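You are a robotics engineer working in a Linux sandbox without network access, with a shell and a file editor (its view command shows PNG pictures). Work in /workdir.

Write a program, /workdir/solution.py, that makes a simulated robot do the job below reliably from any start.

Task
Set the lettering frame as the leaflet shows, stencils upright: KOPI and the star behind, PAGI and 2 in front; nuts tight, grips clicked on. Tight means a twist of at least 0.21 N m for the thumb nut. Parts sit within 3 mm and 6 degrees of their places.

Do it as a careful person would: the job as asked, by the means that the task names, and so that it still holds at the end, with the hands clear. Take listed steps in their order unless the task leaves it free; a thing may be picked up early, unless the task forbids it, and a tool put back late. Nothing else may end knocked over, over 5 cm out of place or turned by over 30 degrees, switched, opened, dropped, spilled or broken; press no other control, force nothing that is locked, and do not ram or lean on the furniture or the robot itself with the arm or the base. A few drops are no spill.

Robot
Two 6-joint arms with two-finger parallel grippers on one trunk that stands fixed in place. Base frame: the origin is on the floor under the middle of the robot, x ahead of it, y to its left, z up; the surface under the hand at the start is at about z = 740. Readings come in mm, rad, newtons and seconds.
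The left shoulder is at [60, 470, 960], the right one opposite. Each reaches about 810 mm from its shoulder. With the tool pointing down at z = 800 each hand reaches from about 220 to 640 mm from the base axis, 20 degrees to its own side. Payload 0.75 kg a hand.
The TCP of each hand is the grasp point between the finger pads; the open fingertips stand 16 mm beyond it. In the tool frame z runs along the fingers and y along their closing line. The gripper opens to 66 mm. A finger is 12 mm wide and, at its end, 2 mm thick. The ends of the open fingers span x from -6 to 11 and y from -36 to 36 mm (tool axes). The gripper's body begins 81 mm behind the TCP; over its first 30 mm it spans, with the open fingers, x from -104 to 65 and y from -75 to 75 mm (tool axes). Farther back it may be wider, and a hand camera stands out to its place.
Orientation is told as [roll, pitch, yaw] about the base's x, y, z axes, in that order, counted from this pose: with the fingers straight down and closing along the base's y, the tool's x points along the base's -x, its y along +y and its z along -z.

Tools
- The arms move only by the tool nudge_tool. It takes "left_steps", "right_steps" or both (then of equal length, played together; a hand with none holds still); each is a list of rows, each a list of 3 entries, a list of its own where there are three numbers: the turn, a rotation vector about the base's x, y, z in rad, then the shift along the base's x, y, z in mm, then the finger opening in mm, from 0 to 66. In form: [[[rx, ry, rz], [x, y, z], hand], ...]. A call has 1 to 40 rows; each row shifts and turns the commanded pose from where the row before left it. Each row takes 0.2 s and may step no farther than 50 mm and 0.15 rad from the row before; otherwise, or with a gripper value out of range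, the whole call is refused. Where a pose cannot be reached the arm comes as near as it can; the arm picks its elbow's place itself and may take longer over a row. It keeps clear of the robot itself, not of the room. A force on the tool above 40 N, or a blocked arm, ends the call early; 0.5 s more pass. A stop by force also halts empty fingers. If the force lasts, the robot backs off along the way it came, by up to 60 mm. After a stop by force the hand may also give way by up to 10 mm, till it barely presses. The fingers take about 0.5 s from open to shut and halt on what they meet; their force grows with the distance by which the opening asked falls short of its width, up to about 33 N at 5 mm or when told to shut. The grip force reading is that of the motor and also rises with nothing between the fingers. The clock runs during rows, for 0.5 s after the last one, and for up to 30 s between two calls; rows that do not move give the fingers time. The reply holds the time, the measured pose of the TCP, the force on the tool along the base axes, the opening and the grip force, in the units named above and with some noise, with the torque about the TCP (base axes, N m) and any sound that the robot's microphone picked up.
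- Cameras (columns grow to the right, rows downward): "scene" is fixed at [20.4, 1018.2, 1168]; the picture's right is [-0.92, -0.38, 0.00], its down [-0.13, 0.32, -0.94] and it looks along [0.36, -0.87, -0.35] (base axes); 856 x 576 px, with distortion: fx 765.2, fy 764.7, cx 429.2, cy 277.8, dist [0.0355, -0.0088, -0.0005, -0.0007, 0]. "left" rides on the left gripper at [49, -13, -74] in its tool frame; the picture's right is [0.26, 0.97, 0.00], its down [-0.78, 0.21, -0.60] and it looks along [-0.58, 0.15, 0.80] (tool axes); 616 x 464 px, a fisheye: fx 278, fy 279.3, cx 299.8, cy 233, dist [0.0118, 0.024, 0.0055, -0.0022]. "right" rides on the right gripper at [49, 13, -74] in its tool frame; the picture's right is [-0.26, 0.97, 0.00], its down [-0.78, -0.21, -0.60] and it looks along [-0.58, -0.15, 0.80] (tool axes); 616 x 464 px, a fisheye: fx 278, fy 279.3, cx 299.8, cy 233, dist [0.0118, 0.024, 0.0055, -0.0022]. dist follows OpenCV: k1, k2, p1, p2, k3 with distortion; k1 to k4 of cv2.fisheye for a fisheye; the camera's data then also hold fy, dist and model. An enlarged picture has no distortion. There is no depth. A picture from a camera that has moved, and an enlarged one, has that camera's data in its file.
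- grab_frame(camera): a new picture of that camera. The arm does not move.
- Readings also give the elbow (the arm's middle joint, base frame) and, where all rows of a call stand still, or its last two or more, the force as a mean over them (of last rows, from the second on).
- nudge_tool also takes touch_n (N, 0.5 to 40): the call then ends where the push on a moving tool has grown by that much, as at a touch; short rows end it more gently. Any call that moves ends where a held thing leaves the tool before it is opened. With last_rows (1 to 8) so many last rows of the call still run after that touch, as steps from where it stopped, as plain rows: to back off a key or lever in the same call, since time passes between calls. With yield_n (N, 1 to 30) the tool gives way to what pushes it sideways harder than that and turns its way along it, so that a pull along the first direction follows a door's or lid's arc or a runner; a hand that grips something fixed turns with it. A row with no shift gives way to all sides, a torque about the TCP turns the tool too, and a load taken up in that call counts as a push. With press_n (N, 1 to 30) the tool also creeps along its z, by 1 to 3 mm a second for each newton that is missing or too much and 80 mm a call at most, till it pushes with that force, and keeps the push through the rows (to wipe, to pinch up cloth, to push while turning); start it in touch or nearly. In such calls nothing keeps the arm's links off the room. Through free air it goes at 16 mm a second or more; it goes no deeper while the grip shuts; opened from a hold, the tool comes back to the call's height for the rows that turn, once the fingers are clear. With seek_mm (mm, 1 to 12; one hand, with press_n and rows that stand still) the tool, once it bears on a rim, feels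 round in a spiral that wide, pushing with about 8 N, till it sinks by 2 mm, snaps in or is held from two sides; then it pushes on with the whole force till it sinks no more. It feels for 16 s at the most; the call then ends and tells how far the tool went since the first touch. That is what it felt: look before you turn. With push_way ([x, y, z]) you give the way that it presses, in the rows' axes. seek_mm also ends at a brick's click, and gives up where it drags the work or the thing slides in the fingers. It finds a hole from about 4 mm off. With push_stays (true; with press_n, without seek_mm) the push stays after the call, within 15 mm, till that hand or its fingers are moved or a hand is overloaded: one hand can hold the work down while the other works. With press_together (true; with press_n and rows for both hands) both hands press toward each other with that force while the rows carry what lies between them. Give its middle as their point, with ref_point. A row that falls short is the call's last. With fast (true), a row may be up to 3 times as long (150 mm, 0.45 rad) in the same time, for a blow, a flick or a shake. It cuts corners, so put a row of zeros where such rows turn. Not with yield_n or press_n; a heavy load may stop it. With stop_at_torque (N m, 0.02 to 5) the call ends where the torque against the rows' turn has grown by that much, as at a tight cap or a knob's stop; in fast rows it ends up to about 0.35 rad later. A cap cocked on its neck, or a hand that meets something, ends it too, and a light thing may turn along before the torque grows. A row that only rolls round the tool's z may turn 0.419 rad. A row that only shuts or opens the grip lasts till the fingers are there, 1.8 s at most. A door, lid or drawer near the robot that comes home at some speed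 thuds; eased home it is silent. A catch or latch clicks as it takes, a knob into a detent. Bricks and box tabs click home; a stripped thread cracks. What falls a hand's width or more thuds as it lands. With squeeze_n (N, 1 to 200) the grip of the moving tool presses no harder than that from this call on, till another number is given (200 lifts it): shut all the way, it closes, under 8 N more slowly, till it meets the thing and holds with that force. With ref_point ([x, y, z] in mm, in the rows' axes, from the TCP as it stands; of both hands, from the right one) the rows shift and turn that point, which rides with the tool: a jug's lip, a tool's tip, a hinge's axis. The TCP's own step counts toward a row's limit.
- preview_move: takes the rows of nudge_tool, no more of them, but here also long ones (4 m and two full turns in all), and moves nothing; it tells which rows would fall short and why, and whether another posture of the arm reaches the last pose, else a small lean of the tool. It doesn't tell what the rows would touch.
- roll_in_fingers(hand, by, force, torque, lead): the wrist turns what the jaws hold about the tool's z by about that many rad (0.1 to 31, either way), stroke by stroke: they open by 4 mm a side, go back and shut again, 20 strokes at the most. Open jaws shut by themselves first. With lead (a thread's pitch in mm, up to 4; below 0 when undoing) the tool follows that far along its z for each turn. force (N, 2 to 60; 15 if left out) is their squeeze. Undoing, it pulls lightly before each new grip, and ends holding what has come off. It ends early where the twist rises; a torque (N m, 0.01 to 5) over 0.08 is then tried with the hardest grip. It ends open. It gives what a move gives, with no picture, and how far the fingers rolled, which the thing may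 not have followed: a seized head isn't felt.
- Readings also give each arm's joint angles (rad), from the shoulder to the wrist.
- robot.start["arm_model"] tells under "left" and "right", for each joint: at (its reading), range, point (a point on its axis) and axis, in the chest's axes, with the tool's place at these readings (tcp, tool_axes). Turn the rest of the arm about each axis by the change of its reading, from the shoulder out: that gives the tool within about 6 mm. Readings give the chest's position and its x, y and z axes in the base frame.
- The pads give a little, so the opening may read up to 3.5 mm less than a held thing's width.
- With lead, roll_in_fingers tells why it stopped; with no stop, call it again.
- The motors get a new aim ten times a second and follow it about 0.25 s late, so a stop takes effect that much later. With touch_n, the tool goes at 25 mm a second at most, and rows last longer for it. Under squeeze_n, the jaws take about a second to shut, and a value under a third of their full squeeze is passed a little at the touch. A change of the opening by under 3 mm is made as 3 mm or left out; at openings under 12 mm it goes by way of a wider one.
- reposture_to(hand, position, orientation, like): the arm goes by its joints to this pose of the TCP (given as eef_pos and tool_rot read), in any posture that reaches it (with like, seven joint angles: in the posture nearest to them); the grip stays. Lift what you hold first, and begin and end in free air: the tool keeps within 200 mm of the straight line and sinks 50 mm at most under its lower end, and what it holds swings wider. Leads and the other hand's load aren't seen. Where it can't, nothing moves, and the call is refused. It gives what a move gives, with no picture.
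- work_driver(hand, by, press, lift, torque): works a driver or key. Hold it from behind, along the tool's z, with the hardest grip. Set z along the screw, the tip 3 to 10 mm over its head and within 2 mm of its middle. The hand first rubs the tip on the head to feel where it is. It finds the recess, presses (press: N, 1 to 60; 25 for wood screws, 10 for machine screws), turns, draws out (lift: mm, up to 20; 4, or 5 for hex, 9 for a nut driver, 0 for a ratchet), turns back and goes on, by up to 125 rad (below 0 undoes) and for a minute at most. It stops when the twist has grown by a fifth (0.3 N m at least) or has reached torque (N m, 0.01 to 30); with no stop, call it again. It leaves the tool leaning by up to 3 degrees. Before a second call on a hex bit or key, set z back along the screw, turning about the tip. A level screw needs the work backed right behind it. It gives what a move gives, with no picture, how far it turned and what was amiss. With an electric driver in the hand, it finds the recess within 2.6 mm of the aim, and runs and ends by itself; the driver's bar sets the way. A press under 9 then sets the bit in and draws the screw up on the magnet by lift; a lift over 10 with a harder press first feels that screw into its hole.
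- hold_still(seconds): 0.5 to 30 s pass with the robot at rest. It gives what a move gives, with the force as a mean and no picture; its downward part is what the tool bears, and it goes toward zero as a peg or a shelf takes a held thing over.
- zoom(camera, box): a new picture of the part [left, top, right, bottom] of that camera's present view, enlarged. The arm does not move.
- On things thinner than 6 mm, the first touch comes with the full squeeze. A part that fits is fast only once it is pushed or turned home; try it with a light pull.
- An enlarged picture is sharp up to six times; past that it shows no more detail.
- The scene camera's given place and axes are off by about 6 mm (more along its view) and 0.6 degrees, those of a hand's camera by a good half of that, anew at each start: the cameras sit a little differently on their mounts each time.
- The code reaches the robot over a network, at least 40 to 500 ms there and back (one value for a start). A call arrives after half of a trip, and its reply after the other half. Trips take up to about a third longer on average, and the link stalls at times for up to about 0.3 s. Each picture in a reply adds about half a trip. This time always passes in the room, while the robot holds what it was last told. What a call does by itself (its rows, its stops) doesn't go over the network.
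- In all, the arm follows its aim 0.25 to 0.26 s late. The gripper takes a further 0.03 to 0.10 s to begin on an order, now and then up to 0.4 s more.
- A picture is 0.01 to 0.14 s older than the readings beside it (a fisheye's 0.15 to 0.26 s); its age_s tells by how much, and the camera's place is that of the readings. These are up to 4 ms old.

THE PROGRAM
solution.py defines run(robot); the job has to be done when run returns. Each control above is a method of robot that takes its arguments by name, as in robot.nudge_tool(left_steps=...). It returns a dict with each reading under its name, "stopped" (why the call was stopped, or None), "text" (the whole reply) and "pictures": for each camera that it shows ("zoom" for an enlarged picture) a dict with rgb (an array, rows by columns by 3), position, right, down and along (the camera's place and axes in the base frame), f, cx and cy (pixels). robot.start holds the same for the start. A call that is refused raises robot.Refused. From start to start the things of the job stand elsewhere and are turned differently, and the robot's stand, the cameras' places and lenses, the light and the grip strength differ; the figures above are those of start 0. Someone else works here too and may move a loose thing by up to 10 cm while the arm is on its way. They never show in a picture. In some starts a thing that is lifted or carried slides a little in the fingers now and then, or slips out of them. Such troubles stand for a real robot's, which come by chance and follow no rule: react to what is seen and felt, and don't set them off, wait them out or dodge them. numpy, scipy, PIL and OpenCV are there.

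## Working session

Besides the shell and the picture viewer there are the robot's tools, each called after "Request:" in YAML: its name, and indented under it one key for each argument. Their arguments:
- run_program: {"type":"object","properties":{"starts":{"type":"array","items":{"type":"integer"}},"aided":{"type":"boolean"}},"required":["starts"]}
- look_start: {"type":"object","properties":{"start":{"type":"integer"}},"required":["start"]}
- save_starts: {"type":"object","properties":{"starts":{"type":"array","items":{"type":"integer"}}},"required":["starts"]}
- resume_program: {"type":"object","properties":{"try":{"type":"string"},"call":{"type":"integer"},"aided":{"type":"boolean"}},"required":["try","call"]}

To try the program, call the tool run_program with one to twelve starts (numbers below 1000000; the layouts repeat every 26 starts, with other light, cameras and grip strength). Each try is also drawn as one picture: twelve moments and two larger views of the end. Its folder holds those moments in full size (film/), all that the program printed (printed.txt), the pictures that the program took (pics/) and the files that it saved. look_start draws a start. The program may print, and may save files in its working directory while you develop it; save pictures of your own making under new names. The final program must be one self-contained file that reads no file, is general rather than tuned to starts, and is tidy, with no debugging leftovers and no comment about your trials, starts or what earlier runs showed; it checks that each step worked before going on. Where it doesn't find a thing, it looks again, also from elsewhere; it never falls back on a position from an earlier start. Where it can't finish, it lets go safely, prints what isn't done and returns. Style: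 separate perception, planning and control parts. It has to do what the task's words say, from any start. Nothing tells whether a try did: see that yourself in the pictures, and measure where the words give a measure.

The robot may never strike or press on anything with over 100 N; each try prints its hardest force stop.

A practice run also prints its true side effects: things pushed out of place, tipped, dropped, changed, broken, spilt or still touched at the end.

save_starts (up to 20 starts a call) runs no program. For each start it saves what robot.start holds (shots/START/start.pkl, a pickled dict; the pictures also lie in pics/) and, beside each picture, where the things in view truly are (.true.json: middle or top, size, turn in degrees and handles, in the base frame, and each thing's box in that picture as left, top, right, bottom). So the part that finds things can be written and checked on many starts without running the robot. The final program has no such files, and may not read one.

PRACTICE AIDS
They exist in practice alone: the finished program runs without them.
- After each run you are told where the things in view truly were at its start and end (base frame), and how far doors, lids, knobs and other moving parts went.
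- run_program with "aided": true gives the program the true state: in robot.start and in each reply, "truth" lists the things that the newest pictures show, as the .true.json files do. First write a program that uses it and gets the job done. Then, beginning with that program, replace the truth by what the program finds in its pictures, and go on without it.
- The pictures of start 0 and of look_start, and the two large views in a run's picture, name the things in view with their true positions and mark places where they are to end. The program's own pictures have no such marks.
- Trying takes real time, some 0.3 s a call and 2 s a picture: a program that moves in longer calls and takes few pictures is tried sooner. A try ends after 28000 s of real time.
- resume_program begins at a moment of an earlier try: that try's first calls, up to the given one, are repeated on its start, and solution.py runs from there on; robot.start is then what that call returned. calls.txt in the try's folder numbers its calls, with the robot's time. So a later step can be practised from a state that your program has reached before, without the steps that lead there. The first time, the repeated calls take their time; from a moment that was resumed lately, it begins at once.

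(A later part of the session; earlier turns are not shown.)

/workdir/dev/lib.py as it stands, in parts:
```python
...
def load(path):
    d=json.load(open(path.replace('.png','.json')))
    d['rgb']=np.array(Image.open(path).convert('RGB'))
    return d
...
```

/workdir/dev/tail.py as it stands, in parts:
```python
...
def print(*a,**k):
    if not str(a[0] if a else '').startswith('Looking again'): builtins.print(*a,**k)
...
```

```bash
cd /workdir && cat src/i_work2.py src/j_job.py src/z_dev.py
```

```text
# =====================================================================================
# Control: picking and placing
# =====================================================================================

class Handler(Observer):
    """Moves parts from place to place."""

    def __init__(self, robot):
        super().__init__(robot)
        self.shunned = []        # the hops whose picks have failed in the present step

    def move(self, arm, tools, **options):
        if arm.follow(tools, **options):
            raise Trouble("the hand was stopped")

    def steady(self, arm, tool, *tolerances):
        if arm.settle(tool, *tolerances):
            raise Trouble("the hand was stopped")

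    def lift(self, arm, tool, height):
        """Raises a hand so far over a pose; what it holds is let go if it does not come along."""
        stopped = arm.follow([moved(tool, height * Z)], speed=20)
        if arm.load and (stopped or gap(arm.tool, tool)[2] < height / 4):
            arm.follow([arm.tool], free=False)
            self.release(arm)
            raise Trouble("the part does not come up")

    def plan(self, parts, goals, turns=(0,)):
        """The first hop of the cheapest way for one of the parts to a goal. One that lies on the frame comes first."""
        parts = self.lying_on_frame(parts) or parts
        for spots in (24, 90) if goals else ():
            hops = []
            for part in sorted(parts, key=lambda part: norm(part.at - goals[0][0][:3, 3])):
                with self.scene.without(part):
                    hop = Planner(part, Room(self.scene), self.reaches).plan(goals, turns, self.shunned, spots)
                if hop:
                    hops.append(hop)
                    if hop.cost < HOP_COST + 1.5:
                        break
            if hops:
                return min(hops, key=lambda hop: hop.cost)
        raise OutOfReach("no grip reaches")

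    def confirm(self, part, view):
        """Fits a part that is about to be picked up to a close view."""
        before=part.T.copy() #DEV
        seen = self.refit(part, [view])
        say('  seen',round(part.merit,2),gap(part.T,before)[:3],'view',len(VLOG)-1) #DEV
        if not seen:
            self.lose(part)
            raise Trouble("the part is not where it was")
        self.check_sign(part, view)

    def check_sign(self, part, view):
        reading = part.shape is STENCIL and other_reading(part, view)
        if reading:
            for other in self.scene.loose:
                if other.name == reading[0] != part.name:
                    self.lose(other)
            part.name, part.T = reading[0], part.T @ flat_pose(0, 0, 0, reading[1])
            raise Trouble("the stencil was misread")

    def pick(self, hop):
        arm, part, skew = self.arms[hop.side], hop.part, flat_pose(0, 0, 0, hop.skew)
        opening = min(hop.width + SKEW_ROOM * abs(hop.skew) + FINGER_ROOM + 5, OPEN)
        part.T = hop.pick @ inverse(skew @ hop.grip)
        way_up = unit(Z - hop.pick[2, 1] * hop.pick[:3, 1])
        say('pick',part.name,part.at,hop.side,hop.width,angs(hop.pick),'skew',round(hop.skew/DEG),'cost',round(hop.cost,1),'last',hop.last,'t',self.link.readings['time']) #DEV
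        self.travel(arm, moved(hop.pick, 36 * way_up), opening)
        self.confirm(part, self.picture(arm))
        tool = part.T @ skew @ hop.grip
        self.steady(arm, moved(tool, 16 * way_up), 2.0, 5.0, 2 * DEG)
        self.steady(arm, tool, 1.3, 1.7, 1.5 * DEG)
        miss=gap(arm.tool,tool) #DEV
        arm.fingers(0)
        say('  miss',miss[:3],'opening',arm.opening,'grip force',self.link.readings[arm.side+'_finger_force']) #DEV
        if not max(hop.width - 4.5, SHUT) < arm.opening < hop.width + 3:
            arm.fingers(opening)
            arm.follow([moved(tool, 36 * way_up)])
            self.lose(part)
            raise Trouble("the fingers did not close on the part")
        arm.load, arm.width, arm.source = part, hop.width, arm.tool
        arm.grip = centred(inverse(part.T @ skew) @ arm.tool, hop.grip)
        self.scene.parts.remove(part)
        self.lift(arm, tool, 25)
        say('  lifted',gap(arm.tool,tool)[:3]) #DEV

    def check_grip(self, arm):
        """Looks at how the part sits in the fingers, and at the frame."""
        view = self.picture(arm)
        if view.contrary:
            raise Trouble("the frame is not where it was")
        before=arm.grip #DEV
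        arm.grip, merit = self.sight.fit_grip(view, arm.load, arm.grip)
        d=gap(inverse(arm.grip),inverse(before));say('  grip',round(merit,2),d[:3],d[3:]/DEG,'view',len(VLOG)-1,view.placed,round(view.share,2),view.count,view.step[:3]) #DEV

    def release(self, arm, rise=35):
        part = arm.load
        part.T, arm.load = arm.tool @ inverse(arm.grip), None
        self.scene.parts.append(part)
        arm.fingers(min(arm.width + FINGER_ROOM - 1, OPEN))
        arm.follow([moved(arm.tool, rise * Z)], speed=20)

    def place(self, arm, target, slack):
        """Sets the part down at the pose that the function target gives.

        The hand steers back where it is held up, or ends farther aside than the slack.
        """
        part = arm.load
        self.travel(arm, moved(target() @ arm.grip, 22 * Z))
        self.check_grip(arm)
        tool, aside = target() @ arm.grip, np.zeros(3)
        self.steady(arm, moved(tool, 9 * Z), 0.8, 3.0, 1.0 * DEG)
        hover=gap(arm.tool,moved(tool, 9 * Z)) #DEV
        for _ in range(5):
            self.move(arm, [moved(tool, aside)], speed=4, free=False)
            miss = gap(arm.tool, tool)[:3]
            say('  place',target()[:3,3],angs(arm.tool),'hover miss',hover[:3],'end miss',miss,arm.force) #DEV
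            if norm(miss[:2]) < (slack if miss[2] < 1.2 else 0.5):
                break
            aside[:2] -= 0.75 * miss[:2]
        self.release(arm)
        part.T = target()

    def lay(self, hop):
        """Ends a hop on the board, and looks how the part lies there; one that leans a little rights itself."""
        arm, part = self.arms[hop.side], hop.part
        self.place(arm, lambda: hop.rest, 6)
        if tilt_of(part.T) < 25 * DEG:
            part.T = pose((*part.at[:2], hop.ground - part.shape.corners[:, 2].min()), levelled(part.T)[:3, :3])
        views = [self.picture(arm)]
        if not any(self.refit(part, views, firm) for firm in (True, False)):
            self.lose(part)
            raise Trouble("the part did not stay where it was put")
        say('  lies',round(hop.part.merit,2),gap(hop.part.T,hop.rest)[:3]) #DEV

    def bring(self, parts, goals, turns=(0,)):
        """Moves one of the parts on till a hand holds it in a grip that reaches a goal; returns that last hop."""
        for _ in range(5):
            hop = self.plan(parts, goals, turns)
            self.shunned.append(hop)
            self.pick(hop)
            self.shunned.pop()
            if hop.last:
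                return hop
            self.lay(hop)
            parts = [hop.part]
        raise Trouble("the part got no nearer to its place")

    def reach_for(self, tools, opening, onward=np.eye(4)):
        """Takes a hand to the easiest of these poses at the frame; returns the arm and its pose."""
        choice = easiest(self.reaches, Room(self.scene), tools, opening, onward)
        if choice is None:
            raise OutOfReach("no hand reaches there")
        arm, place = self.arms[choice[0]], inverse(self.scene.frame.T) @ choice[1]
        self.travel(arm, moved(choice[1], 30 * Z), max(opening, NUT_OPENING))
        if self.picture(arm).contrary:
            raise Trouble("the frame is not where it was")
        arm.fingers(opening)
        self.steady(arm, moved(self.on_frame(place), 15 * Z), 1.5, 4.0, 2 * DEG)
        self.steady(arm, self.on_frame(place), 1.3, 1.7, 1.5 * DEG)
        return arm, self.on_frame(place)

    def put_back(self, arm):
        """Lays the part in the hand where it was taken; a nut or grip, which could roll off an edge, goes on the open board."""
        tool, shape = arm.source, arm.load.shape
        if shape in (NUT, KNOB):
            room, rest = Room(self.scene), tool @ inverse(arm.grip)
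            foot = np.r_[rest[:2, 3], apply(rest, shape.corners)[:, 2].min()]
            tools = [moved(tool, spot[:3] - foot) for spot in room.free_spots(shape.radius + 12, 40)]
            choice = tools and easiest([self.reach(arm)], room, np.array(tools), arm.width + FINGER_ROOM)
            tool = choice[1] if choice else tool
        self.travel(arm, moved(tool, 20 * Z))
        arm.follow([moved(tool, Z)], speed=6, free=False)
        self.release(arm)

    def recover(self):
        """Brings the hands back to a known state after a trouble: empty and off the bench."""
        for arm in self.arms.values():
            if arm.load and arm.opening < max(arm.width - 8, SHUT):
                arm.load.T = arm.tool @ inverse(arm.grip)
                self.lose(arm.load)
                arm.load = None
            elif not arm.load and arm.asked == 0 and arm.opening > SHUT:
                arm.fingers(min(arm.opening + FINGER_ROOM + 2, OPEN))
            if arm.tool[2, 3] < BOARD_Z + 70:
                self.lift(arm, arm.tool, 20)
            if arm.load:
                self.put_back(arm)


# =====================================================================================
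# The job
# =====================================================================================

TRIES = 7
MISHAPS = (Trouble, ArithmeticError, LookupError, ValueError, cv2.error)


class Job(Fitter):
    """The leaflet's steps. Each looks whether it has worked, and can be begun again after a trouble."""

    def __init__(self, robot):
        super().__init__(robot)
        self.studs = [Stud(x * STUD_X, y * STUD_Y) for x, y in ((1, -1), (-1, 1), (1, 1), (-1, -1))]

    def steps(self):
        return [("finding the frame and the parts", self.get_ready),
                ("bringing the frame within reach", self.pull_frame),
                ("the back row", functools.partial(self.set_row, ROW_X)),
                ("the front row", functools.partial(self.set_row, -ROW_X)),
                ("the clamp plate", self.clamp_stencils),
                ("the nuts", self.set_nuts),
                ("tightening the nuts", self.tighten_nuts),
                ("the grips", self.set_grips),
                ("putting the frame back", self.return_frame)]

    def attempt(self, step, *arguments):
        """Tries a step till it has worked, and looks again after each trouble."""
        self.shunned = []
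        for number in range(TRIES):
            try:
                if number:
                    self.recover()
                    self.inspect(pose((-40, 0, FRAME_TOP)), 210)
                if number == 3:
                    self.survey()
                return step(*arguments)
            except MISHAPS as mishap:
                say('TROUBLE',step.__name__,mishap if isinstance(mishap,Trouble) else 'BUG '+traceback.format_exc()[-900:],'t',self.link.readings['time']) #DEV
                if number >= (3 if isinstance(mishap, OutOfReach) else TRIES - 1):
                    raise
                print(f"Looking again: {mishap}.")

    def work_through(self, step):
        """Does one of the steps; where no hand reaches, the frame is brought nearer."""
        for _ in range(2):
            with contextlib.suppress(OutOfReach):
                return step()
            self.recover()
            self.pull_frame(25)
        return step()

    def is_filled(self, place):
        return any(np.array_equal(place, taken) for taken in self.scene.fitted.values())

    def leave(self):
        """Lets go of everything, sees that the frame is back, and takes the hands away."""
        for step in (self.recover, self.return_frame):
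            with contextlib.suppress(*MISHAPS):
                step()
        for arm in self.arms.values():
            if arm.load:
                self.release(arm)
            for _ in range(2):
                with contextlib.suppress(Trouble):
                    self.park(arm)

    def get_ready(self):
        self.find_frame()
        for shift in SURVEY_SHIFTS:
            if any(map(self.missing, STOCK)):
                self.attempt(self.survey, shift)
        self.scene.kept_free += [Body(SLATS, part.T) for part in self.scene.parts if part.shape is PLATE]

    # ----- Making room, and moving the frame

    def clear_away(self, zone, but=None):
        """Moves one nut or grip out of a zone; False if none is left in it."""
        heights = height_map([zone])
        names = {part.name for part in self.scene.loose} | set(self.missing(NUT) + self.missing(KNOB))
        parts = [part for name in ("nut", "grip") if name in names for part in self.find(name)
                 if part is not but and heights[map_cells(apply(part.T, PART_SKINS[part.shape]))].max() > TABLE_Z]
        for part in sorted(parts, key=lambda part: -part.at[1]):
            with self.scene.without(part):
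                room = Room(self.scene, zone, swept_zone(self.origin, self.pull), Body(STENCILS_PLACE, self.scene.bench.T))
            goals = Planner(part, room, self.reaches).stores(self.scene.bench.T)
            with contextlib.suppress(OutOfReach):
                self.lay(self.bring([part], goals))
                return True
        if parts:
            raise OutOfReach("a part that is in the way can't be moved")
        return False

    def fetch(self, name, goals, turns=(0,)):
        """Brings a part of this name toward a goal; nuts and grips that hem it in are moved away first."""
        for number in itertools.count():
            try:
                return self.bring(self.find(name), goals, turns)
            except OutOfReach:
                part = self.find(name)[0]
                if number > 2 or not self.clear_away(Body(FINGERS_PLACE, pose(part.at)), part):
                    raise

    def slide_frame(self, goal, slack=12):
        """Takes the frame by its front rail and slides it to within so much of this pose."""
        for _ in range(3):
            frame = self.scene.frame.T
            if norm(gap(frame, goal)[:3]) < slack and norm(gap(frame, goal)[3:]) < slack / 2 * DEG:
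                return
            tools = rail_tools(frame, PLATE_Z + 2.5 if self.scene.clamped else LEDGE + 3.5)
            arm, _ = self.reach_for(tools, 41, goal @ inverse(frame))
            arm.fingers(0)
            if not 21 < arm.opening < 34:
                raise Trouble("the fingers did not close on the rail")
            grip = inverse(self.scene.frame.T) @ arm.tool
            arm.drag(goal @ grip)
            self.put_frame(arm.tool @ inverse(grip))
            arm.fingers(39)
            self.move(arm, [moved(arm.tool, 35 * Z)], speed=20)
            self.inspect(pose((-40, 0, FRAME_TOP)), 190)
            say('  frame',gap(self.scene.frame.T,goal)*[1,1,1,57,57,57]) #DEV
        raise Trouble("the frame does not follow the hand")

    def pull_frame(self, more=0):
        """Brings the frame within easy reach, and at least so much nearer than it has been."""
        self.pull = max(needed_pull(self.origin, self.reaches), min(self.pull + more, LONGEST_PULL))
        for _ in range(10):
            if not self.attempt(self.clear_away, swept_zone(self.origin, self.pull)):
                break
        self.attempt(self.slide_frame, self.workplace)

    def return_frame(self):
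        """Slides the frame back to where it stood, or nearly, if it is far from there."""
        away = gap(self.scene.frame.T, self.origin)[:3]
        if self.sight.calibrated and norm(away) > 35:
            self.attempt(self.slide_frame, moved(self.origin, 12 * unit(away)), 24)

    # ----- Stencils and plate

    def seen_miss(self, part, place):
        """Looks at a part that has been put at a place on the frame; returns how far from there it is."""
        self.calibration.loosen_frame()
        places = [place] + [inverse(self.scene.frame.T) @ part.T] * (norm(self.miss(part, place)[:3]) > 2)
        for closer_look in (False, True):
            views = self.inspect(place, 130 + part.shape.radius / 2) if closer_look else [self.picture(self.busy)]
            if views and views[0].placed and self.refit(part, views, False, list(map(self.on_frame, places))):
                self.check_sign(part, views[0])
                miss = self.miss(part, place)
                say('  seated',part.name,round(part.merit,2),miss[:3],miss[3:]/DEG,'slide',self.calibration.state[SLIDE]*[1,1,57.3],'view',len(VLOG)-1) #DEV
                return miss
        self.lose(part)
        raise Trouble("the part is not where it was put")

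    def is_in(self, stencil, pocket, slack=1.0):
        miss = self.miss(stencil, pocket) / slack
        return norm(miss[:2]) < 2.5 and miss[2] < 1.6 and norm(miss[3:]) < 2.5 * DEG

    def set_stencil(self, sign, pocket):
        """Puts a stencil into a pocket, unless one is there; one that rides on the pocket's rim is picked up again."""
        stencil = next((part for part in self.find(sign) if self.is_in(part, pocket, 4)), None)
        if stencil:
            self.inspect(pocket, 145)
            self.seen_miss(stencil, pocket)
        if not stencil or not self.is_in(stencil, pocket):
            hop = self.fetch(sign, [(moved(self.on_frame(pocket), Z * rise), cost)
                                    for rise, cost in ((2, 0), (5, 0.5), (8, 1.3))])
            stencil, place = hop.part, pose((*pocket[:2, 3], hop.rest[2, 3] - BOARD_Z))
            self.place(self.arms[hop.side], lambda: self.on_frame(place), 1.5)
            stencil.T = self.on_frame(pocket)
            self.seen_miss(stencil, pocket)
        if not self.is_in(stencil, pocket):
            raise Trouble("the stencil has not sunk into its pocket")
        self.scene.fitted[stencil] = pocket

    def review_stencils(self):
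        """Looks over both rows; a stencil that does not seem to be in its pocket any more counts as loose again."""
        views = [view for y in (PITCH, -PITCH) for x in ROWS for view in self.inspect(pose((x, y, FRAME_TOP)), 170)]
        for stencil, pocket in list(self.scene.fitted.items()):
            near = nearest_views(views, stencil.at, self.scene, 2)
            say('  review',stencil.name,[len(Outline(v,stencil,self.scene.bodies)) for v in near]) #DEV
            if self.is_shown(stencil, near) and not (self.refit(stencil, near, False) and self.is_in(stencil, pocket, 2)):
                del self.scene.fitted[stencil]
            say('     ',round(stencil.merit,2),self.miss(stencil,pocket)*[1,1,1,57,57,57],stencil in self.scene.fitted) #DEV

    def set_row(self, x):
        """Fills a row from the pocket that is hardest to reach on; one that can't be filled yet waits for the others."""
        todo = [(sign, pose((x, (2 - k) * PITCH, LEDGE + 8))) for k, sign in enumerate(ROWS[x])]
        todo = [(sign, pocket) for sign, pocket in todo if not self.is_filled(pocket)]
        todo.sort(key=lambda item: -min(norm(self.on_frame(item[1])[:3, 3] - arm.chain.shoulder) for arm in self.arms.values()))
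        failures = 0
        while todo:
            try:
                self.attempt(self.set_stencil, *todo[0])
                todo, failures = todo[1:], 0
            except Trouble:
                todo, failures = todo[1:] + todo[:1], failures + 1
                if failures >= len(todo):
                    raise
                self.recover()

    def lower_plate(self, arm, seat):
        """Brings the plate in the hand over the studs, and down onto the stencils.

        The camera tells least well how the plate sits along its length, so the tries are spread out that way.
        """
        def tool(height, along=0.0):
            return self.on_frame(moved(seat, (0, along, height))) @ arm.grip

        above, taken = STUD_TOP + 5 - PLATE_Z, seat @ arm.grip
        self.travel(arm, tool(above + 14), headroom=10)
        self.check_grip(arm)
        for along in (0, 2, -2, 4, -4, 0, 6, -6):
            self.steady(arm, tool(above + 6, along), 1.5, 2.5, 0.5 * DEG)
            self.check_grip(arm)
            along += np.clip(gap(taken, seat @ arm.grip)[1] / 2, -2, 2)
            self.steady(arm, tool(above + 4, along), 0.8, 2.0, 0.4 * DEG)
            say('  hover',round(along,1),gap(arm.tool,tool(above+4))*[1,1,1,57,57,57]) #DEV
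            self.move(arm, [tool(above - 9, along)], speed=3, free=False)
            say('  down1',gap(arm.tool,tool(0))*[1,1,1,57,57,57],arm.force) #DEV
            if gap(arm.tool, tool(above))[2] < -4:
                arm.follow([tool(-4, along)], speed=4, free=False)
                say('  down2',gap(arm.tool,tool(0))*[1,1,1,57,57,57],arm.force) #DEV
                return
            self.move(arm, [tool(above + 12, along)], speed=8)
            self.calibration.loosen_frame()
        raise Trouble("the plate does not go over the studs")

    def set_plate(self):
        def is_on():
            miss = self.miss(plate, seat)
            return norm(miss[:2]) < 4 and miss[2] < 2 and tilt_of(plate.T) < 2 * DEG and abs(wrap(miss[5], np.pi)) < 2 * DEG

        plate, seat = self.find("plate")[0], pose((0, 0, PLATE_Z))
        if not is_on():
            hop = self.bring([plate], [(self.on_frame(seat), 0)])
            arm = self.arms[hop.side]
            arm.lag.forget(3, 0.005)
            self.lower_plate(arm, seat if hop.rest[0, 0] > 0 else seat @ flat_pose(0, 0, 0, np.pi))
            self.release(arm, 50)
            arm.lag.forget(3, 0.005)
        miss = self.seen_miss(plate, seat)
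        if not is_on():
            raise Trouble("the plate has not sunk onto the stencils")
        self.scene.fitted[plate] = moved(seat, np.r_[miss[:2], 0, 0, 0, miss[5]])

    def clamp_stencils(self):
        """Puts the plate on, once it is certain that all stencils are still in their pockets."""
        for _ in range(3):
            self.attempt(self.review_stencils)
            if len(self.scene.fitted) == sum(map(len, ROWS.values())):
                break
            for x in ROWS:
                self.set_row(x)
        self.attempt(self.set_plate)

    # ----- Nuts and grips

    def set_nut(self, stud):
        """Puts a nut on a stud, unless one is there, and runs it down to the plate."""
        if stud.nut and not self.check_nut(stud) and not stud.engaged:
            self.lose(stud.nut)
            stud.clear()
        if not stud.nut:
            stud.nut = next((nut for nut in self.find("nut") if norm(self.miss(nut, stud.place())[:2]) < 6), None)
            if stud.nut:
                stud.height = np.clip(stud.nut.at[2] - BOARD_Z, NUT_Z, NUT_START)
                self.scene.fitted[stud.nut] = stud.place()
            else:
                hop = self.fetch("nut", [(self.on_frame(stud.place(NUT_START + 5)), 0)], np.linspace(0, -FLAT, 7))
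                stud.yaw = yaw_of(inverse(self.scene.frame.T) @ hop.rest)
                self.start_nut(self.arms[hop.side], stud)
        if not any(self.run_down(stud, NUT_Z + 0.2) for _ in range(3)):
            raise Trouble("the nut does not run down")

    def set_nuts(self):
        for stud in self.studs:
            self.attempt(self.set_nut, stud)

    def tighten_nuts(self):
        """Goes round crosswise till the nuts stay as they are, since each that bites may ease the others."""
        for number in range(6):
            angles = [self.attempt(self.tighten, stud) for stud in self.studs]
            if all(stud.tight for stud in self.studs) and number and max(angles[1:]) < 20 * DEG:
                return
        if not all(stud.tight for stud in self.studs):
            raise Trouble("a nut does not get tight")

    def set_grip(self, seat, snaps):
        """Puts a grip on its pin, unless one is there, and presses till more than so many snaps have been heard."""
        def is_on(part):
            miss = self.miss(part, seat)
            return norm(miss[:2]) < 7 and miss[2] < 9 and tilt_of(part.T) < 12 * DEG

        knob = next(filter(is_on, self.find("grip")), None)
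        if not knob:
            hop = self.fetch("grip", [(self.on_frame(seat), 0)])
            knob = hop.part
            self.put_on_pin(self.arms[hop.side], pose(seat[:3, 3], (inverse(self.scene.frame.T) @ hop.rest)[:3, :3]))
        for force in (28, 33, None):
            if self.link.snaps > snaps:
                break
            miss = self.seen_miss(knob, seat)
            if not is_on(knob) or not force and miss[2] > 1.2:
                raise Trouble("the grip does not click on")
            if force:
                self.push_home(knob, force)
        self.scene.fitted[knob], knob.T = seat, self.on_frame(seat)

    def set_grips(self):
        for seat in (pose((0, y, KNOB_Z)) for y in (PIN_Y, -PIN_Y)):
            if not self.is_filled(seat):
                self.attempt(self.set_grip, seat, self.link.snaps)


def run(robot):
    job = Job(robot)
    steps = job.steps()
    try:
        while steps:
            job.work_through(steps[0][1])
            del steps[0]
        print(f"The lettering frame is set; each nut took at least {min(stud.twist for stud in job.studs):.2f} N m.")
    except MISHAPS as mishap:
        print(f"Stopped: {mishap}. Not done: {', '.join(name for name, _ in steps)}.")
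    finally:
        job.leave()
def say(*a): #DEV
    with np.printoptions(precision=1,suppress=True,linewidth=200): SAID.append(' '.join(str(x) for x in a)) #DEV
def angs(T): return (tool_angles(T)/DEG).round().astype(int) #DEV
SAID=[];VLOG=[] #DEV
def logview(j,v): #DEV
    d={k:getattr(v,k,None) for k in ('T','told','side','opening','grip','placed','share','count','step','reading','chi')};d.update(load=v.load and v.load.name,frame=j.scene.frame.T.copy(),bench=j.scene.bench.T.copy(),carried=[b.T for b in v.carried],t=j.link.readings['time'],parts=[(b.name,b.T.copy()) for b in j.scene.parts],clamped=j.scene.frame.shape is not FRAME);VLOG.append(d) #DEV
    if not v.placed and v.count>25 or v.chi>25: say('  [%d]'%(len(VLOG)-1),v.side,'ok' if v.placed else 'NOT PLACED',round(v.share,2),v.count,round(v.chi),v.step[:3],v.step[3:6]/DEG) #DEV
```

```bash
cd /workdir && grep -n -m3 -B25 -A12 "FELL SHORT" runs/052_start134/said.txt | cut -c1-200 | head -90; cat dev/al.py; cat dev/n1.txt dev/n2.txt | wc -l
```

```text
331-  sighted [79.9 79.2] [ 1.8  0.   0.2  0.1 -0.  -0.7] change [ 1.2 -0.2  0. ] view 115 True slide [-99.1  -5.5  -3.3]
332-  stroke  18 162 w26.9 h46.59 miss [-0.   1.   1.5] felt [ 1.3 -0.2] F [0.1 0.4 9.5] Mz 0.05 t 1060.0
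333-  stroke  -1 181 w26.9 h45.96 miss [0.1 0.2 0.9] felt [ 1.3 -0. ] F [-0.8  1.   4.9] Mz -0.02 t 1076.0
334-  stroke  -0 180 w26.9 h45.34 miss [-0.3 -0.6 -0.8] felt [ 1.1 -0.3] F [-1.3  1.1  6.4] Mz -0.01 t 1093.3
335-  stroke  -0 180 w26.9 h44.71 miss [ 0.2 -0.6 -0.6] felt [ 0.8 -0.2] F [ 2.4 -1.1  6. ] Mz 0.02 t 1109.3
336-  sighted [80.  54.7] [ 2.   0.2 -0.1  0.  -0.  -0.9] change [-0.5  0.1  0. ] view 116 True slide [-99.5  -5.6  -2.9]
337-  stroke   0 179 w26.9 h44.09 miss [0.4 0.4 1.5] felt [2.4 0.4] F [-1.6  1.6  3.2] Mz 0.06 t 1127.2
338-  stroke  -0 180 w26.9 h43.46 miss [-0.2  1.2  1.3] felt [2.7 0.6] F [ 3.2 -1.7 10.1] Mz 0.08 t 1143.5
339-  stroke  -1 180 w26.9 h42.84 miss [0.2 0.2 0.8] felt [3.  0.5] F [ 0.3 -0.7  9.5] Mz 0.04 t 1161.6
340-  stroke  -0 180 w26.9 h42.21 miss [-0.   1.1  1.3] felt [3.3 0.8] F [-1.   2.7  8. ] Mz 0.07 t 1180.0
341-  sighted [80.3 76.4] [ 2.3  0.3  0.   0.  -0.  -0.3] change [-0.1 -0.5  0. ] view 117 True slide [-99.2  -5.6  -3.2]
342-  stroke   0 180 w26.9 h41.59 miss [-0.   1.1  1.2] felt [2.2 0.2] F [-2.4  2.  11.4] Mz 0.01 t 1197.0
343-  stroke  -0 180 w26.9 h40.96 miss [0.1 0.5 0.7] felt [2.  0.3] F [-0.5  1.  12.1] Mz 0.03 t 1214.5
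344-  stroke  -0 180 w26.9 h40.34 miss [0.1 0.8 0.5] felt [1.8 0.2] F [ 0.8 -0.5 11.1] Mz 0.04 t 1231.2
345-  stroke   0  40 w26.9 h40.20 miss [ 0.1 -0.5  0.8] felt [1.9 0.1] F [-10.1   8.   10.3] Mz 0.07 t 1242.5
346-  nut seen [83.4 53.8 82.5 48.9 80.1 23.4] [ 1.   0.4  0.8 -0.1 -0.4 -0.6] view 118 slide [-98.7  -5.6  -3.1]
347-pick nut [461.7 263.8 763.9] left 27.5 [ 17 -37 -14] skew 0 cost 16.5 last False t 1248.9
348-  seen 0.67 [-0.6 -1.2  0.1] view 119
349-  miss [1.5 0.7 2.6] opening 28.5 grip force 27.6
350-  lifted [ 0.1 -1.8 23.7]
351-  grip 0.55 [-0.5  0.1 -0.6] [ 0.1  0.2 -0. ] view 120 False 1.0 13 [-0. -0.  0.]
352-  place [512.  364.  765.7] [60 53  0] hover miss [ 0.1 -0.9 -0.7] end miss [-0.3 -0.6  0.9] [-10.    4.4   8.2]
353-  [121] left NOT PLACED 0.9 28 0 [-0.1 -0.1  0. ] [0. 0. 0.]
354-  lies 0.55 [ 0.1  1.8 -0.7]
355-pick nut [512.1 365.8 765. ] left 27.5 [-116   55   -2] skew 0 cost 5.8 last True t 1276.8
356:  FELL SHORT [136.4 -73.7  12.8   2.2  -0.6  99.6]
357-TROUBLE set_nut the hand was stopped on its way t 1281.6
358:  FELL SHORT [196.6 161.  -48.9 -14.2 -22.2  23.4]
359-TROUBLE set_nut the hand was stopped on its way t 1283.0
360:  FELL SHORT [194.5 161.1 -48.7 -14.4 -21.6  23.8]
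361-TROUBLE set_nut the hand was stopped on its way t 1284.1
362-  FELL SHORT [191.  159.8 -48.2 -14.4 -21.2  23.7]
363-TROUBLE set_nut the hand was stopped on its way t 1285.2
364-  FELL SHORT [187.9 159.  -48.8 -14.2 -20.4  23. ]
365-TROUBLE set_nut the hand was stopped on its way t 1286.3
366-  FELL SHORT [186.5 156.9 -48.5 -14.4 -20.2  23. ]
367-TROUBLE set_nut the hand was stopped on its way t 1287.4
368-  FELL SHORT [185.2 156.5 -48.3 -14.5 -20.1  23. ]
369-TROUBLE set_nut the hand was stopped on its way t 1288.5
370-Traceback (most recent call last):
371-  File "solution.py", line 3269, in run
372-    try: main(j);print('OK',end=' ')
exec(open('/workdir/dev/lib.py').read())
run=sorted(_g.glob(f'/workdir/runs/{sys.argv[1]}*'))[-1];L=pickle.load(open(run+'/log.pkl','rb'))['A']
st=pickle.load(open('/workdir/shots/0/start.pkl','rb'));cal,sc,si=rig0(st)
np.set_printoptions(precision=1)
for e in L:
    if float(sys.argv[2])<=e['t']<=float(sys.argv[3]):
        ch=cal.chains[e['side']]
        print('%.1f'%e['t'],e['side'][0],e['n'],e['reading'][:3,3],angs(e['reading']),'lag',gap(e['aim'],e['reading'])*[1,1,1,57,57,57],'q',np.array2string(ch.solve(e['reading']),precision=2),'sp %.0f'%ch.spare_reach(e['reading'],np.zeros(6)),'F',e['force'],e['opening'],e.get('err',np.zeros(3))[:3],e['stopped'] or '')
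26
```

```bash
cd /workdir && python3 dev/al.py 052_start134 1270 1292 | cut -c1-260; python3 - <<'E'
import pickle,numpy as np
np.set_printoptions(precision=2,suppress=True)
L=pickle.load(open('/workdir/runs/052_start134/log.pkl','rb'))['A']
for e in L:
    if 1270<e['t']<1292: print(round(e['t'],1),e['side'],e['q'])
st=pickle.load(open('/workdir/shots/0/start.pkl','rb'));print(st['arm_model']['left']['range'])
E
cat dev/n1.txt dev/n2.txt; cat dev/lib.py
```

```text
1270.1 l 15 [507.1 346.  803.4] [60 55  0] lag [ 0.7  0.7 -4.5  0.2  0.6  0.5] q [ 0.63  0.75  1.65 -1.06  1.19  2.32] sp 138 F [ 1.6 -1.1  1.9] 28.5 [-0.3 -1.  -2.2] 
1271.6 l 1 [506.9 347.  789.4] [60 55  1] lag [ 5.9 -3.7 -2.3 -1.2 -0.2  0.3] q [ 0.63  0.79  1.64 -1.07  1.19  2.35] sp 133 F [-5.   4.1  3.3] 28.5 [-0.9  0.1 -2.5] 
1272.4 l 1 [507.9 346.  791.1] [60 55  0] lag [ 7.9 -4.2  9.9 -1.9 -1.3  0.5] q [ 0.63  0.78  1.64 -1.08  1.19  2.35] sp 133 F [ 0.6  0.8 -4.4] 28.5 [ 0.1 -0.9 -0.7] 
1273.9 l 4 [507.5 346.3 783.8] [60 55  1] lag [ 6.2 -2.1 -5.1 -1.1 -0.2  0.5] q [ 0.63  0.8   1.63 -1.08  1.18  2.36] sp 130 F [-10.    4.4   8.2] 28.5 [0. 0. 0.] 
1275.7 l 1 [507.2 346.3 783.6] [60 55  1] lag [ 6.5 -2.1 -4.9 -1.  -0.3  0.5] q [ 0.63  0.8   1.64 -1.08  1.18  2.36] sp 131 F [-1.2 -0.4 -0.4] 34.5 [0. 0. 0.] 
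1276.8 l 2 [506.7 345.9 820.7] [60 55  1] lag [ 3.5 -0.5  5.4 -1.1 -0.4  0.9] q [ 0.63  0.71  1.65 -1.05  1.21  2.29] sp 143 F [ 5.6 -4.2 -4.4] 34.5 [-0.1 -0.5  2.1] 
1281.6 l 25 [653.6 283.4 826.6] [-17  55   0] lag [-140.4   81.2  -20.8    0.3    3.   -99.9] q [ 0.31  0.71  1.62 -3.04  0.16  3.04] sp 137 F [-6.1  1.1  2.2] 40.5 [0. 0. 0.] 
1283.0 l 9 [618.6 250.3 835.8] [-21  50   1] lag [-198.2 -160.9   51.2   15.8   22.9  -22.7] q [ 0.38  0.63  1.68 -2.56  0.05  2.55] sp 152 F [ 6.8 -2.1 -5.8] 66.0 [0. 0. 0.] 
1284.1 l 8 [616.5 250.5 835.9] [-21  50   1] lag [-196.3 -161.    49.7   16.1   22.3  -23.1] q [ 0.38  0.63  1.68 -2.53  0.04  2.54] sp 153 F [ 6.8 -1.6 -5.5] 66.0 [0. 0. 0.] 
1285.2 l 8 [613.  249.7 836.1] [-21  49   1] lag [-192.8 -160.1   48.8   16.    22.   -23.1] q [ 0.39  0.62  1.69 -2.44  0.04  2.44] sp 156 F [ 5.8 -1.2 -5.9] 66.0 [0. 0. 0.] 
1286.3 l 8 [610.  248.3 835.8] [-22  48   0] lag [-189.9 -158.6   48.3   16.    21.3  -22.3] q [ 0.39  0.61  1.7  -2.58  0.02  2.58] sp 157 F [ 5.2 -0.8 -5.2] 66.0 [0. 0. 0.] 
1287.4 l 8 [608.6 246.8 835.8] [-22  48   0] lag [-188.1 -156.6   47.6   16.2   21.1  -22.2] q [ 0.39  0.61  1.7  -2.44  0.02  2.45] sp 157 F [ 6.4 -1.3 -5.5] 66.0 [0. 0. 0.] 
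1288.5 l 8 [607.2 246.8 835.7] [-22  48   0] lag [-186.6 -156.5   47.9   16.2   20.8  -22.3] q [ 0.39  0.61  1.7  -2.36  0.01  2.36] sp 158 F [ 6.6 -1.1 -5.7] 66.0 [0. 0. 0.] 
1289.6 l 18 [606.8 247.  835.8] [-22  48   0] lag [-180.1 -184.   -21.   -43.5   71.    90.4] q [ 0.39  0.61  1.7  -2.4   0.02  2.41] sp 158 F [ 6.7 -0.9 -4.4] 40.9 [0. 0. 0.] 
1290.7 l 8 [605.3 246.8 836. ] [-22  48   0] lag [-184.7 -156.4   46.9   16.2   20.9  -22.3] q [ 0.39  0.6   1.71 -2.36  0.02  2.36] sp 160 F [ 7.8 -1.3 -5.6] 66.0 [0. 0. 0.] 
1291.8 l 8 [604.3 247.  837.5] [-22  48   0] lag [-183.8 -156.6   45.    16.4   20.8  -22.5] q [ 0.39  0.6   1.71 -2.23  0.02  2.24] sp 161 F [ 6.3 -2.1 -5.1] 66.0 [0. 0. 0.] 
1270.1 left [ 0.63  0.75  1.65 -1.06  1.19  2.32]
1271.6 left [ 0.63  0.79  1.64 -1.07  1.19  2.34]
1272.4 left [ 0.63  0.78  1.64 -1.07  1.19  2.35]
1273.9 left [ 0.63  0.8   1.63 -1.08  1.18  2.35]
1275.7 left [ 0.63  0.8   1.63 -1.07  1.18  2.35]
1276.8 left [ 0.63  0.71  1.65 -1.05  1.22  2.29]
1281.6 left [ 0.31  0.71  1.62 -3.04  0.16  3.04]
1283.0 left [ 0.38  0.63  1.68 -2.59  0.04  2.58]
1284.1 left [ 0.38  0.63  1.68 -2.5   0.04  2.5 ]
1285.2 left [ 0.39  0.62  1.69 -2.4   0.03  2.41]
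1286.3 left [ 0.39  0.62  1.69 -2.37  0.01  2.36]
1287.4 left [ 0.39  0.61  1.7  -2.33  0.01  2.33]
1288.5 left [ 0.39  0.61  1.7  -2.29  0.01  2.3 ]
1289.6 left [ 0.39  0.61  1.7  -2.29  0.01  2.29]
1290.7 left [ 0.39  0.61  1.71 -2.28  0.02  2.29]
1291.8 left [ 0.39  0.6   1.71 -2.27  0.01  2.28]
[[-3.05433, 3.05433], [-1.81514, 1.22173], [0.0, 0.0], [0.03491, 3.10669], [-3.05433, 3.05433], [-1.8326, 2.19911], [-3.05433, 3.05433]]
052_start139:119:133 hint 0.42 merit 0.85 round 0 neutral 1.00 [-238.  -88.    3.] 107 False
052_start139:119:133 hint 0.35 merit 0.87 round 0 neutral 0.98 [-239.  -58.    3.] 108 False
052_start139:119:133 hint 0.33 merit 0.61 round 30 neutral 0.75 [-134.   42.    8.] 0 True
052_start139:119:133 hint 0.29 merit 0.80 round 0 neutral 1.00 [-238.  -89.    4.] 106 False
052_start139:119:133 hint 0.27 merit 0.81 round 0 neutral 0.98 [-238.  -49.    4.] 72 False
052_start139:119:133 hint 0.23 merit 0.76 round 0 neutral 1.00 [-239. -107.    1.] 108 False
052_start139:119:133 hint 0.23 merit 0.68 round 0 neutral 1.00 [-239. -321.    0.] 69 False
052_start139:136:139 hint 0.32 merit 0.54 round 36 neutral 0.68 [-134.   43.    8.] 2 False
052_start139:136:139 hint 0.19 merit 0.56 round 22 neutral 1.00 [31. 48. 43.] 150 False
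050_start101 hint 0.83 merit 0.75 round 37 neutral 0.97 [-206. -156.   -1.] 21 True
050_start101 hint 0.79 merit 0.80 round 60 neutral 0.97 [-185.  -24.    9.] 3 True
050_start101 hint 0.77 merit 0.81 round 52 neutral 0.94 [-163.  -83.    8.] 0 True
050_start101 hint 0.72 merit 0.76 round 47 neutral 0.98 [-207.   50.    0.] 36 True
050_start101 hint 0.40 merit 0.62 round 13 neutral 0.98 [-187.  -20.   10.] 78 False
050_start101 hint 0.37 merit 0.72 round 0 neutral 0.76 [-238. -241.    3.] 113 False
050_start101 hint 0.34 merit 0.75 round 9 neutral 1.00 [-207. -157.   -3.] 32 False
050_start101 hint 0.32 merit 0.56 round 10 neutral 0.99 [-207.   48.   -1.] 42 False
050_start101 hint 0.30 merit 0.69 round 15 neutral 0.99 [-209.   52.    4.] 122 False
050_start108 hint 0.76 merit 0.80 round 45 neutral 0.77 [-162.   40.    8.] 0 True
050_start108 hint 0.74 merit 0.87 round 50 neutral 0.99 [-165. -113.    8.] 0 True
050_start108 hint 0.68 merit 0.79 round 35 neutral 0.87 [-206.   99.   -1.] 23 True
050_start108 hint 0.60 merit 0.70 round 32 neutral 0.88 [-143.  192.    8.] 0 True
050_start108 hint 0.43 merit 0.86 round 0 neutral 1.00 [-239.  -64.    2.] 109 False
050_start108 hint 0.35 merit 0.76 round 14 neutral 1.00 [-206.   98.   -2.] 11 False
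050_start108 hint 0.33 merit 0.59 round 0 neutral 0.76 [-240.  114.    0.] 79 False
050_start108 hint 0.31 merit 0.49 round 8 neutral 0.93 [ 63. 126.  25.] 39 False
import sys,glob,json,pickle,time
from PIL import Image
for f in sorted(glob.glob('/workdir/src/*.py')):
    exec(compile(open(f).read(),f,'exec'))
np.set_printoptions(precision=2,suppress=True,linewidth=170)
def load(path):
    d=json.load(open(path.replace('.png','.json')))
    d['rgb']=np.array(Image.open(path).convert('RGB'))
    return d
def save(im,f='/workdir/dev/a.png'): Image.fromarray(im).save(f)
def hcat(L):
    h=max(a.shape[0] for a in L);return np.hstack([np.pad(a,((0,h-a.shape[0]),(0,0),(0,0))) for a in L])
def vcat(L):
    w=max(a.shape[1] for a in L);return np.vstack([np.pad(a,((0,0),(0,w-a.shape[1]),(0,0))) for a in L])
def tile(L,n): return vcat([hcat(L[i:i+n]) for i in range(0,len(L),n)])
def draw(view,outlines,k=2,crop=None,text=None,gam=1):
    im=cv2.resize(view.rgb,None,fx=k,fy=k,interpolation=cv2.INTER_CUBIC)
    if gam!=1: im=(255*(im/255.)**gam).astype(np.uint8)
    for o in outlines:
        if o.view is not view or not len(o): continue
        for p,f,m in zip(o.pixels(),o.found,o.misses()):
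            q=(p+.5)*k-.5
            cv2.circle(im,(int(q[0]*16),int(q[1]*16)),16,(0,255,0) if f and abs(m)<1.3 else (255,0,255) if f else (255,255,0),-1,cv2.LINE_AA,4)
    if crop: im=np.ascontiguousarray(im[int(max(0,crop[1])*k):int(crop[3]*k),int(max(0,crop[0])*k):int(crop[2]*k)])
    if text: cv2.putText(im,text,(3,14),0,.5,(255,255,0))
    return im
def mount(h):
    s=1 if h=='right' else -1
    R=np.array([[-.26*s,.97,0],[-.78,-.21*s,-.6],[-.58,-.15*s,.8]]).T
    u,_,v=np.linalg.svd(R);return pose((49,13*s,-74),u@v)
DOWN0=np.diag([-1.,1,-1])
def toolpose(r,h): return pose(r[h+'_eef_pos'],Rotation.from_euler('xyz',r[h+'_tool_rot']).as_matrix()@DOWN0)
OFF={0:(0,0),1:(0,0),2:(-50,0),3:(0,50),4:(100,-100),5:(100,-50),6:(0,0),7:(50,-50),8:(0,-50),9:(0,-100),10:(0,50),11:(0,-100),12:(50,-50),13:(50,50),14:(50,-50),15:(0,0),16:(0,50),17:(0,-100),18:(0,0),19:(0,-100),20:(0,50),21:(0,0),22:(0,0),23:(0,0),24:(50,-50),25:(50,50)}
def truth0(s):
    T={}
    for c in ['scene','left','right']:
        for t in json.load(open(f'/workdir/shots/{s%26}/pics/000_{c}.true.json'))['things']:
            T[(t['name'],tuple(t['centre']))]=t
    return list(T.values())
def scene0(s,F=(501,160)):
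    ox,oy=OFF[s%26]
    T=flat_pose(F[0]+ox,F[1]+oy,752)
    B=[Body(FRAME,T,'frame'),Body(BENCH,T.copy(),'bench'),Body(PLATE,flat_pose(471+ox,485+oy,765,np.pi/2),'plate')]
    B+=[Body(STENCIL,flat_pose(*t['centre'],np.radians(t['yaw']+90)),t['name']) for t in truth0(s) if 'stencil' in t['name']]
    return B
def rig0(st):
    ch={h:Kinematics(st['arm_model'][h],np.array(st['chest position'])) for h in HANDS}
    M={h:inverse(toolpose(st,h))@View(st['pictures'][h]).told for h in HANDS}
    cal=Calibration(ch,M);sc=Scene();return cal,sc,Sight(cal,sc)
def replay(run):
    L=pickle.load(open(f'runs/{run}/log.pkl','rb'));st=L[0]['start'];cal,sc,si=rig0(st)
    v=si.view(st['pictures']['left'],'left',66);si.fit_mount(v);assert si.find_frame(v)
    si.fit_mount(si.view(st['pictures']['right'],'right',66));V=[]
    for e in L[1:]:
        if 'pic' not in e: continue
        v=si.view(e['pic'],e['h'],e['opening']);si.fit_mount(v);ok=si.find_frame(v) if e['first'] else si.localise(v)
        v.ok=ok;v.rel=inverse(sc.frame.T)@v.T;V.append(v)
    for v in V: si.localise(v,learn=False)
    return cal,sc,si,V
import glob as _g
R9=sorted(p.split('/')[-1] for p in _g.glob('/workdir/runs/009_*'))
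def fullscene(run):
    cal,sc,si,V=replay(run)
    for n,T in pickle.load(open(f'dev/parts_{run}.pkl','rb')): sc.parts.append(Body({'stencil':STENCIL,'nut':NUT,'grip':KNOB}[n],T,n))
    return cal,sc,si,V
def angs(T): return (tool_angles(T)/DEG).round().astype(int)
def shape_of(n): return {'nut':NUT,'grip':KNOB,'plate':PLATE}.get(n,STENCIL)
def runviews(run):
    run=sorted(_g.glob(f'/workdir/runs/{run}*'))[-1];L=pickle.load(open(run+'/log.pkl','rb'))
    P=[p for p in sorted(_g.glob(run+'/pics/*.png'),key=lambda p:int(p.split('/')[-1].split('_')[0])) if not p.split('/')[-1].startswith('000') and 'zoom' not in p and 'scene' not in p]
    return L,P
def getview(L,P,i):
    d=L['V'][i];v=View(load(P[i]));v.T=d['T'];v.d=d;v.side=d['side']
    sh=[b.shape for b in hand_bodies(np.eye(4),0)]+([shape_of(d['load'])] if d['load'] else [])
    v.carried=[Body(s,T) for s,T in zip(sh,d['carried'])] if 'carried' in d else hand_bodies(inverse(mount(d['side'])),d['opening'])
    sc=Scene();sc.put_frame(d['frame'] if d.get('frame') is not None else flat_pose(501,160,752));sc.parts=[Body(shape_of(n),T,n) for n,T in d['parts']]
    if d.get('bench') is not None: sc.bench.T=d['bench']
    return v,sc
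def show(run,idx,k=1,n=3,f='dev/a.png',over=True,crop=None):
    L,P=runviews(run);ims=[]
    for i in idx:
        v,sc=getview(L,P,i);O=[Outline(v,b,sc.bodies) for b in sc.bodies] if over else []
        if v.d['load'] and over:
            h=v.hand[-1];v.carried=v.carried[:-1];O.append(Outline(v,h,sc.bodies,behind=METAL))
        for o in O: o.search(3)
        ims.append(draw(v,O,k,crop,f"{i%len(L['V'])} {v.side} t={v.d['t']:.0f} {v.d['placed']} {v.d['share']:.2f} {v.d['count']}",.8))
    save(tile(ims,n),f)
exec(open('/workdir/dev/tail.py').read().split('def dump')[0])
class FakeRobot:
    def __init__(s,st): s.start=st
def offline(path,s=0): return restore(FakeRobot(pickle.load(open(f'/workdir/shots/{s}/start.pkl','rb'))),path)
def atview(run,ck,i):
    j=offline(f'/workdir/runs/{run}/{ck}.ckpt',int(run.split('start')[1])%26);d=pickle.load(open(f'/workdir/runs/{run}/log.pkl','rb'))['V'][i]
    j.scene.parts=[Body(shape_of(n),T,n) for n,T in d['parts']];j.scene.frame.T=d['frame'];j.scene.fitted={}
    for p in j.lying_on_frame(j.scene.parts):
        if p.T[2,2]>.999: j.scene.fitted[p]=inverse(d['frame'])@p.T
    return j
def hopinfo(h): return None if h is None else '%s w%g pick %s place %s at %s last %s cost %.1f'%(h.side,h.width,angs(h.pick),angs(h.place),h.rest[:3,3].round(),h.last,h.cost)
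```

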